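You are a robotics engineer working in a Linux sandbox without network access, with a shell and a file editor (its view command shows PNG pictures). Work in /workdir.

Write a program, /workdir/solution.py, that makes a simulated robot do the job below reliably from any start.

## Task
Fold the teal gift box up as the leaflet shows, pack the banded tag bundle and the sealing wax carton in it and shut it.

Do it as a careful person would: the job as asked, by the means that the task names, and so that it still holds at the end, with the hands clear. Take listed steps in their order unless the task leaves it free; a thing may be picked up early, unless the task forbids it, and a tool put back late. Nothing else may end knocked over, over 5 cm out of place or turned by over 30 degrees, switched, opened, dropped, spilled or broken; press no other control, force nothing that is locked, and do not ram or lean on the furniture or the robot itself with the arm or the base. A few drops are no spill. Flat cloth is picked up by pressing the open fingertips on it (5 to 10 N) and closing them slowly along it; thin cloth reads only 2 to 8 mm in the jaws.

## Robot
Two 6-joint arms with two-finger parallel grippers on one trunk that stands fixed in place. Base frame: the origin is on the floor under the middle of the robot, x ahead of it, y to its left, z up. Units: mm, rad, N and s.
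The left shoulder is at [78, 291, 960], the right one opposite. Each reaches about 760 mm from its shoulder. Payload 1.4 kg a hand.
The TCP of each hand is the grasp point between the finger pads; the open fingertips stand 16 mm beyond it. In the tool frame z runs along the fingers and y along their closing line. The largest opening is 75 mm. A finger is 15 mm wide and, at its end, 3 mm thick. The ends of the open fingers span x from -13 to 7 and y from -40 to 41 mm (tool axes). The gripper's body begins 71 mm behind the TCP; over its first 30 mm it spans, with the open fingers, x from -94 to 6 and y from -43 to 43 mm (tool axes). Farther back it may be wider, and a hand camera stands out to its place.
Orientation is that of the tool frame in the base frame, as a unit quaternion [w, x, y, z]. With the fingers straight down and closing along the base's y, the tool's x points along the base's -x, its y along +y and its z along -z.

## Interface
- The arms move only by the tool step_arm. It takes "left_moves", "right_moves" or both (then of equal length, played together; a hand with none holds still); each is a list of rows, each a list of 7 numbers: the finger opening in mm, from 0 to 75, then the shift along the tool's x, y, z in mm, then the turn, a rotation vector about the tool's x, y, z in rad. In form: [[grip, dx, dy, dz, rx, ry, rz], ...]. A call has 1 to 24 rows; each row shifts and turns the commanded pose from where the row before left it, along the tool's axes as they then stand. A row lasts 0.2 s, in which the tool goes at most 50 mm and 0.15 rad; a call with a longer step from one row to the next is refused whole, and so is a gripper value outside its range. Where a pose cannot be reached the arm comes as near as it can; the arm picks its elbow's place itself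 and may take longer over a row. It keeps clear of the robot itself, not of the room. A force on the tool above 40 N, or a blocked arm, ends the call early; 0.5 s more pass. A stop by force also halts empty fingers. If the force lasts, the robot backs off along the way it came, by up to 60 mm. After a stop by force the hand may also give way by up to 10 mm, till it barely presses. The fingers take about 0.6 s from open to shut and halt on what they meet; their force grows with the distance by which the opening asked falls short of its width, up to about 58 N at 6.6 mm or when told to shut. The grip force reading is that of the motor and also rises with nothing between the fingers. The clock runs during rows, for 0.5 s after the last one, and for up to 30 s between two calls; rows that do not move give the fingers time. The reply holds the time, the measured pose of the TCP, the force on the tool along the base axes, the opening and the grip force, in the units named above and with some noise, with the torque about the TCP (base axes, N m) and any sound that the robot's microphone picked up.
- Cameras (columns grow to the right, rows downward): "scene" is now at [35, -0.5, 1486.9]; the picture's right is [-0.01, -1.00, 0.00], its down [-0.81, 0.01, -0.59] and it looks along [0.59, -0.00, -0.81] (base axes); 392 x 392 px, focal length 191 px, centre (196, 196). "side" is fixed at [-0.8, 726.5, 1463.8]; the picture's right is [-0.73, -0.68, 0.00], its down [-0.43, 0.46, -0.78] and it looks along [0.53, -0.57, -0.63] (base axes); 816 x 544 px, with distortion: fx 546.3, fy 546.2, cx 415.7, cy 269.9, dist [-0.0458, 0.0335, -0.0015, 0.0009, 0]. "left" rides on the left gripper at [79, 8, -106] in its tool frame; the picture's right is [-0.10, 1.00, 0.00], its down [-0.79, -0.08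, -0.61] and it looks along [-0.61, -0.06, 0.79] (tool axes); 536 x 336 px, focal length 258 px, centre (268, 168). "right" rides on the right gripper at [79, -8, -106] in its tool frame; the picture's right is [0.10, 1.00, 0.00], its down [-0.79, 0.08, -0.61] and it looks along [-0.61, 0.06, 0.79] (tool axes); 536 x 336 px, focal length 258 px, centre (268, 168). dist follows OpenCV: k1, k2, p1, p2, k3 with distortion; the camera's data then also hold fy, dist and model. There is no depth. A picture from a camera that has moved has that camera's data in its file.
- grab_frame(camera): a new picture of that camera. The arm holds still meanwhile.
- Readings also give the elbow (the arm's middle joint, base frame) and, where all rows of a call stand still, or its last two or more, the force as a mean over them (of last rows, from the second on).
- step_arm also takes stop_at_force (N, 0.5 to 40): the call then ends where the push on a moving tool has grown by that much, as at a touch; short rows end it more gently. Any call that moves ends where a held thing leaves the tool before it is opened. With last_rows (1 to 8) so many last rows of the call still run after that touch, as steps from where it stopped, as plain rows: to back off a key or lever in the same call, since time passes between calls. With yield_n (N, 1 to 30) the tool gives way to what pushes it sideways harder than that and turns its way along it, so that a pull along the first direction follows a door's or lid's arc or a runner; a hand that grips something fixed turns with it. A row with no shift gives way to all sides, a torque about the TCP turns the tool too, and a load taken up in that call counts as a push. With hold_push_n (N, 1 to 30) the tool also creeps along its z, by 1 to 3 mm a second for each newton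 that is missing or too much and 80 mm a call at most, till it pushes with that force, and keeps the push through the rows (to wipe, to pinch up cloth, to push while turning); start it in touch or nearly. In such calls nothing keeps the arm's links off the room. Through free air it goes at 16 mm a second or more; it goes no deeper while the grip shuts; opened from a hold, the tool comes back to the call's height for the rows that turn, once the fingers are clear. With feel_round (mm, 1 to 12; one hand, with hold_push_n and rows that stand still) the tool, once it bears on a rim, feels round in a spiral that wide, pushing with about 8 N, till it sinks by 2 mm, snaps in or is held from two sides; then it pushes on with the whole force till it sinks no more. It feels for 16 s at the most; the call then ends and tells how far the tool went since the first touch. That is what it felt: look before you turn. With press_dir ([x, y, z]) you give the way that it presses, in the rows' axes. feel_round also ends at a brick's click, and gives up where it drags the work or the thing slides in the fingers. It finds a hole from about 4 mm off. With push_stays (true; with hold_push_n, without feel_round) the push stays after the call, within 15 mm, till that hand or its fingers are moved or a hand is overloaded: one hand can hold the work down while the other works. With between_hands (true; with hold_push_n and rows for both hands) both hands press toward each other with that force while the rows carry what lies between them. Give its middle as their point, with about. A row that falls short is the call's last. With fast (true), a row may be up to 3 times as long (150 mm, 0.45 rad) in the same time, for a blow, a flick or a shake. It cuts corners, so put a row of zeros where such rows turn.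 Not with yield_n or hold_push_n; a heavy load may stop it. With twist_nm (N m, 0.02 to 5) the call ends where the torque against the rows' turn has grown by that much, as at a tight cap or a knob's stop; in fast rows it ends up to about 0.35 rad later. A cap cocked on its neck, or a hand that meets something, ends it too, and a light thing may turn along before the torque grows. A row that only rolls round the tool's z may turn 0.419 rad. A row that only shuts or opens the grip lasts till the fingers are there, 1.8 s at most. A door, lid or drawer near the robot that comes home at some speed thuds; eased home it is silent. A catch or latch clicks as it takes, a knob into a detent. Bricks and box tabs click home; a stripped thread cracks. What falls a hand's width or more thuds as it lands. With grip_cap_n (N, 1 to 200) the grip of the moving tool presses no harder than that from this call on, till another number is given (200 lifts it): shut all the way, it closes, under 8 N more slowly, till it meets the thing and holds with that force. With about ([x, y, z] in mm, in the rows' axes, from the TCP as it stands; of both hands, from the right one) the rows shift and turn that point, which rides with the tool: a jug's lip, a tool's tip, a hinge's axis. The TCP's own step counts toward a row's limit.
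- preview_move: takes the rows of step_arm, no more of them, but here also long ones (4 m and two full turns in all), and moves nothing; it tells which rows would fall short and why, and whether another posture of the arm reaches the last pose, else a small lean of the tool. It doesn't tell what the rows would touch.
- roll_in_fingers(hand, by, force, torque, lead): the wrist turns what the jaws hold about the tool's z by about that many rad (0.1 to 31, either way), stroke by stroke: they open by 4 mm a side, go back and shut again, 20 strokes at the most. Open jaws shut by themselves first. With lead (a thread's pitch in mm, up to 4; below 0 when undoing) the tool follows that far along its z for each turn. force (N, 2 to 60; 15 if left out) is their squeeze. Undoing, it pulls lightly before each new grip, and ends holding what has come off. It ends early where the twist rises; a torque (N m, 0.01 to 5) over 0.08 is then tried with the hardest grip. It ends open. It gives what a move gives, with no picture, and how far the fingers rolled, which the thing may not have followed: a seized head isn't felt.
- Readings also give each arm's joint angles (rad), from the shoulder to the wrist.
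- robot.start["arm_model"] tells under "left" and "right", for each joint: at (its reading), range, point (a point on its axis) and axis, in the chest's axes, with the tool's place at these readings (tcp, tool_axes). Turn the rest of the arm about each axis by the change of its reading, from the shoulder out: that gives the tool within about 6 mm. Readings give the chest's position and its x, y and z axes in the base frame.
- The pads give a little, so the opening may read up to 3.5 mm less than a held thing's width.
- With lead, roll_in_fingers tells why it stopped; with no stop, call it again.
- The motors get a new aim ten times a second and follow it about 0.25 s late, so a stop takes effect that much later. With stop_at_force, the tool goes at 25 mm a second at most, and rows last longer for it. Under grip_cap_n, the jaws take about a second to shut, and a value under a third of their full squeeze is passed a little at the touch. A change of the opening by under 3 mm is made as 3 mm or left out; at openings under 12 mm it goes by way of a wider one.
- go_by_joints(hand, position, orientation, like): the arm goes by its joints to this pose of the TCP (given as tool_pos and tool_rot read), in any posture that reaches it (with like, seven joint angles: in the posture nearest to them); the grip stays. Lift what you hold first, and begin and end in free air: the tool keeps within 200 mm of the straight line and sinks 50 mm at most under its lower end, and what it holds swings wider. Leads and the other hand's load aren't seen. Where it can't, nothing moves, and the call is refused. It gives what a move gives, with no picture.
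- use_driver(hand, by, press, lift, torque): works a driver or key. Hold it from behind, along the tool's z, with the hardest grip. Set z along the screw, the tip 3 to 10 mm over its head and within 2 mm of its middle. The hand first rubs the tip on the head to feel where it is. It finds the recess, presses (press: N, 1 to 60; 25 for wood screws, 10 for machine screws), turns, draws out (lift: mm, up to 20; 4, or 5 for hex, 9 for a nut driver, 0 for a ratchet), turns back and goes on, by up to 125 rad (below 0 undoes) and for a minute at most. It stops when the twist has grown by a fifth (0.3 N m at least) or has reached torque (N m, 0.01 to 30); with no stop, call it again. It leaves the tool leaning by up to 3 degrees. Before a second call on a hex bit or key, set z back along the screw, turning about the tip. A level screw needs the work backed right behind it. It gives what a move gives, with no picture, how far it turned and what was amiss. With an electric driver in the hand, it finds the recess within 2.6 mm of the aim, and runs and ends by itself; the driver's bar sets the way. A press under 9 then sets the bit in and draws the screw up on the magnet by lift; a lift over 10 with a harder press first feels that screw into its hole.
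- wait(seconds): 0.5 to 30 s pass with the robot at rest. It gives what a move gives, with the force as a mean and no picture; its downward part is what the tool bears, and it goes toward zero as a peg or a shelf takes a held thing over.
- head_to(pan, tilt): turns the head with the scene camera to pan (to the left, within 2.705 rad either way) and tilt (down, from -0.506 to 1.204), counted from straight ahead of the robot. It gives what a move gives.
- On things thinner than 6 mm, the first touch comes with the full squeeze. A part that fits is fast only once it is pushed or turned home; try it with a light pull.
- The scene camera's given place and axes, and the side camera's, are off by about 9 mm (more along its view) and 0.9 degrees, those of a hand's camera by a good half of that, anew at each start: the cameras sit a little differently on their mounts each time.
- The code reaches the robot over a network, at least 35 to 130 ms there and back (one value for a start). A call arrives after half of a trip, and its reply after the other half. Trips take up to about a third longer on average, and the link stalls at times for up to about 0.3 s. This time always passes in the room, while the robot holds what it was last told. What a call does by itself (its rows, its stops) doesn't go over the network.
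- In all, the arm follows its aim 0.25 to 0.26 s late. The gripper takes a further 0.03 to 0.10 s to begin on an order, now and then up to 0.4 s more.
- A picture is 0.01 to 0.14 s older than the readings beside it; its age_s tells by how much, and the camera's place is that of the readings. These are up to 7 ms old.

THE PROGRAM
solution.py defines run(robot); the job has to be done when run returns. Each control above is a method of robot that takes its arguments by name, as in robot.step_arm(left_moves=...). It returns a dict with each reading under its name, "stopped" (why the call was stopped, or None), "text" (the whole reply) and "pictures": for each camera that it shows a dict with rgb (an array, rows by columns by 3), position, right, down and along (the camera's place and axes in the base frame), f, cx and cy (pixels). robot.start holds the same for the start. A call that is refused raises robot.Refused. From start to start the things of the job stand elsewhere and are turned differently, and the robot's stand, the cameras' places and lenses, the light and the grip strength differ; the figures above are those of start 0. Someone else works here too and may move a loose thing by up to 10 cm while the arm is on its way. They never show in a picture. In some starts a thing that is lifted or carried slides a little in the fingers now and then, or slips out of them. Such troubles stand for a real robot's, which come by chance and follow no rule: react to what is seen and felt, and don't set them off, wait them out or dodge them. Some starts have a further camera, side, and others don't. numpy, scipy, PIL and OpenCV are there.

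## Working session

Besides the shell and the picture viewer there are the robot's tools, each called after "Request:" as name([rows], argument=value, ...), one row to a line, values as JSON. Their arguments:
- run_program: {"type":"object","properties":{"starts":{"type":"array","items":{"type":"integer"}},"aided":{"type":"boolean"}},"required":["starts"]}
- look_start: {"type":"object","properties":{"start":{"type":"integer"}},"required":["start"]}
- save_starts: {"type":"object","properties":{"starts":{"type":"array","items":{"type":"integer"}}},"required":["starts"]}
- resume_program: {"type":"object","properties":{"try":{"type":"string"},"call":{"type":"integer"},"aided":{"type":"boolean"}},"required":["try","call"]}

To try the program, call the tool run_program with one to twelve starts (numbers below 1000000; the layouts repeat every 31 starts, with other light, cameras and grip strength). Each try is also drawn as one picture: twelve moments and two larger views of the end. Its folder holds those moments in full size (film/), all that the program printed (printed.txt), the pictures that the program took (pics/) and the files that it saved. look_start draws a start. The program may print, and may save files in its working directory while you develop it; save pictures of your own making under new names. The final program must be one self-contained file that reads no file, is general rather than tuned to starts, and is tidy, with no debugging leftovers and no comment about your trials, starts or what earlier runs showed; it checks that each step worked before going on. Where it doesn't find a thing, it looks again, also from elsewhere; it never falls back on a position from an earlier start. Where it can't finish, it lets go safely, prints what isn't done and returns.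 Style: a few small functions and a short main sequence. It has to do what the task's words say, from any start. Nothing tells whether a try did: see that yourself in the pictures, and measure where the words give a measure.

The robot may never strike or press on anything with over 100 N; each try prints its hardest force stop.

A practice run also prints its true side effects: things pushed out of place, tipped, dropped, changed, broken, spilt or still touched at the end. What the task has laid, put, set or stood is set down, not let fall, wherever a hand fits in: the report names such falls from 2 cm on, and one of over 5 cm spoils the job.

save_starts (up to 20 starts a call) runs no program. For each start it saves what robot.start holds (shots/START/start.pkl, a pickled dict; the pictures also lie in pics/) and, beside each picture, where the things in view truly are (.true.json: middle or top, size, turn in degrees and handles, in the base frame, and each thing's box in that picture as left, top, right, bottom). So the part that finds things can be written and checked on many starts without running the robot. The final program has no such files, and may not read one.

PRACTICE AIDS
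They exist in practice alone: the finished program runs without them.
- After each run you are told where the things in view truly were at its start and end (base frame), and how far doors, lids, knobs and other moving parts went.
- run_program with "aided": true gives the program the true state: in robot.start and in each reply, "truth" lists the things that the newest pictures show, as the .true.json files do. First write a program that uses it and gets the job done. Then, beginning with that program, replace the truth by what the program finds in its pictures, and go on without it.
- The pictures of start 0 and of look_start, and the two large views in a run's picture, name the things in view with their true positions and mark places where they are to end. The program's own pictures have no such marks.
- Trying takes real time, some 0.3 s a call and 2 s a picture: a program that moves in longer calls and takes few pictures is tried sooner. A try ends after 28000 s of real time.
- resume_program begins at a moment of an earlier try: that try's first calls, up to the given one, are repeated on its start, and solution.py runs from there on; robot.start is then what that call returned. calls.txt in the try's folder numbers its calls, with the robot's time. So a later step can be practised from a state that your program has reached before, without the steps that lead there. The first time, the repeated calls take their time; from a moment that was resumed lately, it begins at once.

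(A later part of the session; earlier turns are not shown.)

```bash
cd /workdir; ls; wc -l src/*.py; cat dev/p0.py; cat dev/b.sh
```

```text
__pycache__
dev
old
pics
runs
shots
solution.py
src
start0
v
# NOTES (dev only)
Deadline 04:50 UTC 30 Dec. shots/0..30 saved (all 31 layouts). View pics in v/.
  198 src/a_geo.py
   89 src/b_box.py
  298 src/c_see.py
  294 src/d_move.py
   99 src/e_find.py
  276 src/f_plan.py
  173 src/g_fold.py
  136 src/h_front.py
  194 src/i_pack.py
  150 src/j_shut.py
   95 src/k_main.py
 2002 total
LIMIT=1000
#!/bin/bash
cd /workdir; cat src/[a-y]_*.py dev/devrig.py "$@" > solution.py; python3 -m py_compile solution.py && echo built
```

```bash
cd /workdir; cat dev/devrig.py; cat src/k_main.py
```

```text
import os, pickle, time, traceback
def fmt(v,n=0): return '['+' '.join(f'{x:.{n}f}' for x in v)+']'
SHORT={'left side':'near','right side':'far','front wall':'front','wall top':'top','inner wall':'inner','back wall':'back','lid':'lid','lid flap':'flap',
 'left front ear':'near front ear','right front ear':'far front ear','left back ear':'near back ear','right back ear':'far back ear','left lid wing':'near wing','right lid wing':'far wing'}
ABB={n:(''.join(w[0] for w in n.split()) if ' ' in n else n) for n in CREASES}
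START=int(os.getcwd().split('start')[-1].split('_')[0]) if 'start' in os.getcwd() else -1
LINES=[]
def log(*a): LINES.append(' '.join(map(str,a))); open('log.txt','a').write(LINES[-1]+'\n')
def draw(belief,c,k=1):
    im=cv2.resize(c['rgb'][...,::-1],None,fx=k,fy=k,interpolation=cv2.INTER_CUBIC); T=inv(belief.camera(c))@belief.box()
    for n,F in panel_frames(belief.angles()).items():
        Q=apply(T@F,raised(PANELS[n][3]))
        for a,b in zip(Q,np.roll(Q,1,0)):
            if min(a[2],b[2])>10: cv2.line(im,*[tuple(int(v) for v in np.clip(((project(c,x)+.5)*k-.5)*16,-1e6,1e6)) for x in(a,b)],(0,0,255),1,cv2.LINE_AA,4)
    return im
class Spy:
    def __init__(s,robot): s.r=robot; s.n=0; s.truth={}; s.start=robot.start; s.Refused=robot.Refused; s.log=[]; s.fresh=set(); s.t=0; s.note(robot.start); s.shown={}
    def note(s,r):
        s.fresh=set()
        for t in r.get('truth') or []: n=t['name'].replace('teal gift box ',''); s.truth[SHORT.get(n,n)]=t; s.fresh.add(SHORT.get(n,n))
        s.t=r.get('time',s.t)
    def __getattr__(s,name):
        def call(**kw):
            if s.t>LIMIT: raise TimeoutError
            r=getattr(s.r,name)(**kw); s.n+=1; s.note(r)
            s.log.append((s.n,name,kw,{k:v for k,v in r.items() if k not in('pictures','text','truth')},s.angles()))
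            for k,v in r.items():
                if (k in('stopped','heard') or k.startswith(('left hand','right hand'))) and v: log(f'   !{s.n} {k[:22]}: {str(v)[:80]}')
            return r
        return call
    def angles(s): return {n:t['now'] for n,t in s.truth.items() if 'now' in t}
    def place(s): t=s.truth['teal gift box']; return vec(*t['centre'][:2],t['yaw'])
    def changes(s):
        new={n:a for n,a in s.angles().items() if abs(a-s.shown.get(n,0))>1.5}; s.shown.update(new); out=[f'{ABB[n]}={a:.0f}' for n,a in new.items()]
        for n,t in s.truth.items():
            if 'centre' in t and 'now' not in t and 'yaw' in t and n not in CREASES:
                p=vec(*t['centre'],t['yaw'])
                if n not in s.shown: s.shown[n]=p
                elif (abs(p-s.shown[n])>(3,3,30 if 'box' in n else 3,1.5)).any(): s.shown[n]=p; out.append(n.split()[-1]+fmt(p[[0,1,3]] if 'box' in n else p))
        return ' '.join(out)
def say(g,*a): log(g.robot.n,f'{g.robot.t:.0f}s',*a,g.robot.changes())
def wrap(owner,name):
    def deco(f):
        old=owner[name] if isinstance(owner,dict) else getattr(owner,name); new=lambda *a,**k: f(old,*a,**k)
        owner.__setitem__(name,new) if isinstance(owner,dict) else setattr(owner,name,new)
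    return deco
def mark(g,name=''):
    d=dict(rig={k:v for k,v in vars(g).items() if k not in('robot','arms','belief','table')},n=g.robot.n,truth=g.robot.truth,arms={h:vars(a) for h,a in g.arms.items()},belief=vars(g.belief),table=g.table and vars(g.table))
    pickle.dump(d,open(f'state{g.robot.n}.pkl','wb')); say(g,'MARK',name)
def revive(robot,state):
    d=pickle.load(open(state,'rb')); g=Rig.__new__(Rig); g.__dict__.update(d['rig']); g.robot=robot; robot.n=d['n']; robot.truth={**d['truth'],**robot.truth}
    g.arms={h:Arm(h) for h in HANDS}; g.belief=Belief(d['belief']['mounts']); g.belief.__dict__.update(d['belief']); g.table=Table.__new__(Table); g.table.__dict__.update(d['table'])
    for h in HANDS: g.arms[h].__dict__.update(d['arms'][h])
    return g
FITS=[]; SNAP=True; LIMIT=900
def snap(g,name):
    cam='side' if 'side' in g.robot.start['pictures'] else 'scene'
    p=g.robot.grab_frame(camera=cam)['pictures'][cam]
    if 'rgb' not in p or 'position' not in p: return
    c=apply(inv(camera_pose(p)),apply(g.belief.box(),(0,20,30))); x,y=project(p,c); k=p['f']/c[2]; s=420/(460*k)
    cv2.imwrite(f'd{g.robot.n:03d}_{name}.jpg',cv2.warpAffine(p['rgb'][...,::-1],np.array([[s,0,210-s*x],[0,s,170-s*y]]),(420,320),flags=cv2.INTER_CUBIC))
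@wrap(Fit,'solve')
def _(old,s):
    r=old(s); FITS.append(s.agreement(r[0])); return r
@wrap(Fit,'surprises')
def _(old,s,z):
    r=old(s,z)
    if r: log('   SURPRISE',{ABB[k]:v for k,v in r.items()})
    return r
@wrap(Rig,'look')
def _(old,g,camera,picture=None):
    picture=picture or g.picture(camera); b=g.belief
    pickle.dump(dict(picture={k:v for k,v in picture.items() if k not in('teal','blue')},belief=vars(b),truth=g.robot.truth,fresh=g.robot.fresh),open(f'look{g.robot.n:03d}.pkl','wb'))
    tip=lambda: apply(inv(b.box())@g.tool(camera),FINGERTIPS) if camera in HANDS else b.place.copy()
    before=tip(); ok=old(g,camera,picture); t=g.robot.angles(); a=b.angles()
    wrong=' '.join(f'{ABB[n]}:{a[n]:.0f}/{t[n]:.0f}' for n in t if abs(a[n]-t[n])>4 and n in g.robot.fresh)
    e=b.place-g.robot.place() if 'teal gift box' in g.robot.fresh else np.zeros(3)
    say(g,f'look {camera[0]} {FITS[-1][0]:.0f}/{FITS[-1][1]}{"" if ok else " BAD"} d{fmt(tip()-before)}',('E'+fmt(e))*int((abs(e)>(5,5,2)).any()),wrong and 'W '+wrong,'|')
    cv2.imwrite(f'fit{g.robot.n:03d}.jpg',draw(b,picture)); return ok
@wrap(Move,'do')
def _(old,m,*stages,**kw):
    r=old(m,*stages,**kw); g=m.rig; h=m.hand
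    if SNAP and stages[-1] not in('above','free','grip','land','level','last','wedge') and m.build.__qualname__[:5] not in('press','pinch','fold_'): snap(g,h[0]+'_'+stages[-1])
    if stages[-1] not in('above','free') or len(stages)>1:
        held=m.holder and hasattr(m.holder,'landed') and kw.get('brace')
        say(g,' ',h[0],'+'.join(stages),f'e{fmt(g.off_aim(h,m.aims[stages[-1]][-1]))} g{g.arms[h].width:.0f}/{g.reply[h+"_gripper_force"]:.0f}',
            f'o{g.outer_share(h,m.aims["level"][0]):.2f}' if stages[-1] in('land','level') and 'level' in m.aims else f'F{norm(m.aims["last"][-1].push):.1f}' if stages[-1]=='last' else '',
            'h'+fmt(g.off_aim(m.holder.hand,m.holder.aims['hold'][-1])-m.holder.landed) if held else '')
    return r
@wrap(Move,'settle_on')
def _(old,m,n):
    old(m,n); log('  >',m.build.__qualname__.split('.')[0],m.hand[0],*[f'{k[:2]}{v}' for k,v in m.option.items()],f's{m.scores(m.rig.belief.place[None])[0,n]:.2f} c{m.costs[n]:.2f} pair{getattr(m,"score",0):.2f}')
@wrap(globals(),'shift_box')
def _(old,g,mover,goal):
    say(g,'SHIFT',fmt(g.belief.place),'->',fmt(goal)); old(g,mover,goal)
@wrap(Item,'locate')
def _(old,s,g,picture,middle,reach,*a):
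    r=old(s,g,picture,middle,reach,*a)
    if reach[2]<90:
        t=g.robot.truth.get(s.name); say(g,'locate',s.name.split()[-1],picture['name'][0],f'{r[0]:.2f}',fmt(r[1]),t and 'true'+fmt([*t['centre'],t['yaw']]))
        pickle.dump(dict(picture={k:v for k,v in picture.items() if k not in('teal','blue')},belief=vars(g.belief),truth=g.robot.truth,args=(s.name,middle,reach,*a)),open(f'item{g.robot.n:03d}.pkl','wb'))
    return r
@wrap(Rig,'play')
def _(old,g,path,**kw):
    for h in path[0]:
        m=min(joint_room(p[h][0]) for p in path)
        if m<-.005: log('   UNREACHABLE',h,round(m,2),fmt(min((p[h][0] for p in path),key=joint_room),2))
    return old(g,path,**kw)
for _n in ('survey','fold','fold_ears','raise_front','straighten','roll_over','lock_front','pack','crease_lid','shut'):
    @wrap(globals(),_n)
    def _(old,g,*a,_n=_n,**k):
        log('==',_n,*[x for x in a if isinstance(x,str)]); r=old(g,*a,**k); mark(g,_n); return r
STATE=None
def plan(): return [survey,fold_sides,fold_front,fold_lid,pack_box,shut_box]
def run(robot):
    t=time.time(); robot=Spy(robot); g=revive(robot,STATE) if STATE else Rig(robot)
    try:
        for step in plan():
            try: step(g)
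            except Trouble as e: say(g,'TROUBLE',e); print('TROUBLE',e); withdraw(g); break
        else: withdraw(g)
    except Exception: log(traceback.format_exc()); print(LINES[-1][-300:])
    finally: pickle.dump(robot.log,open('log.pkl','wb')); print('real',round(time.time()-t),'sim',round(robot.t))


# ---------------------------------------------------------------- the job

# Where each hand hovers to learn its own errors from the flat blank: u, v, height, roll.
VIEWS = {RIGHT: [(-40, -130, 110, 0), (30, -120, 70, 55), (-80, -90, 65, -55)],
         LEFT: [(-20, 60, 110, 0), (0, 210, 80, -50), (0, -60, 70, 50), (50, 20, 65, -65)]}


def view_move(rig, hand, u, v, height, roll):
    heading = bearing(rig, hand, u, v)

    def build(lean, nearer):
        return dict(above=[Aim((u - nearer * cos(heading), v - nearer * sin(heading), height), hand_axes(heading + 90 + roll, lean, heading), 75)])
    return Move(rig, hand, build, lean=(range(0, 46, 5), .001), nearer=((0, -40, 40, 80, 120), .0004))


def survey(rig):
    rig.table = Table(rig, search(rig, (450, 170, 5), (190, 210, 54)))
    for hand, views in VIEWS.items():
        for view in views:
            view_move(rig, hand, *view).begin()
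        rig.park(hand)
    picture = rig.picture('scene')
    rig.table = Table(rig, picture if rig.look('scene', picture) else search(rig, rig.belief.place.copy(), (112, 112, 36)))


def front_moves(rig):
    return [raise_move(rig), roll_move(rig)]


def lid_moves(rig):
    return [crease_move(rig), sweep_move(rig)]


def fold_sides(rig):
    fold(rig, 'top', lambda: [fold_move(rig, name) for name in SIDES.values()])
    first, second = sorted(SIDES.values(), key=lambda name: -fold_move(rig, name).fitness(rig.belief.place[None])[0])
    fold(rig, first)
    fold(rig, second, lambda: [raise_move(rig)])
    fold(rig, first)


def fold_front(rig):
    ears = [name for name in CREASES if name.endswith(' ear')]
    make_room(rig, [ear_move(rig, name) for name in ears], lambda: front_moves(rig), .03)
    fold_ears(rig, ears, lambda: front_moves(rig))
    make_room(rig, front_moves(rig), enough=.05)
    raise_front(rig)
    lock_front(rig)


def fold_lid(rig):
    names = ['flap', 'far wing', 'near wing', 'far wing']
    for i, name in enumerate(names):
        fold(rig, name, lambda: [fold_move(rig, later) for later in names[i + 1:3]])


def pack_box(rig):
    pack(rig, lambda: lid_moves(rig))


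def shut_box(rig):
    fold_lid(rig)
    fold_ears(rig, ['far back ear', 'near back ear'])
    make_room(rig, lid_moves(rig) + [tuck_move(rig, 32)], enough=.05)
    shut(rig)


def withdraw(rig):
    """Eases off, opens the jaws and takes both hands away."""
    for hand in HANDS:
        T = rig.tool(hand)
        here = Aim(apply(T, FINGERTIPS), T[:3, :3], min(rig.arms[hand].width + 15, 75))
        rig.go({hand: [here, here]}, pose(), grip_cap_n=200)
        rig.rise(hand, 110)
    rig.park(*HANDS)


STEPS = [('find the blank', survey), ('fold up the sides', fold_sides), ('fold in the ears and lock the front wall', fold_front),
         ("fold up the lid's wings and flap", fold_lid), ('pack the tag bundle and the wax carton', pack_box), ('shut the box', shut_box)]


def run(robot):
    rig = Rig(robot)
    for done, (_, step) in enumerate(STEPS):
        try:
            step(rig)
        except (Trouble, robot.Refused) as trouble:
            print(f'Stopped: {trouble}. Not done:', '; '.join(name for name, _ in STEPS[done:]) + '.')
            break
    else:
        print('The box is folded, packed and shut.')
    with suppress(Trouble, robot.Refused):
        withdraw(rig)
```

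```bash
cd /workdir; bash dev/b.sh dev/p0.py; ls runs | tail -12
```

```text
built
045_start12
046_start12
047_start12
048_start12
049_start0
049_start12
049_start14
049_start2
049_start23
049_start3
049_start5
049_start7
```

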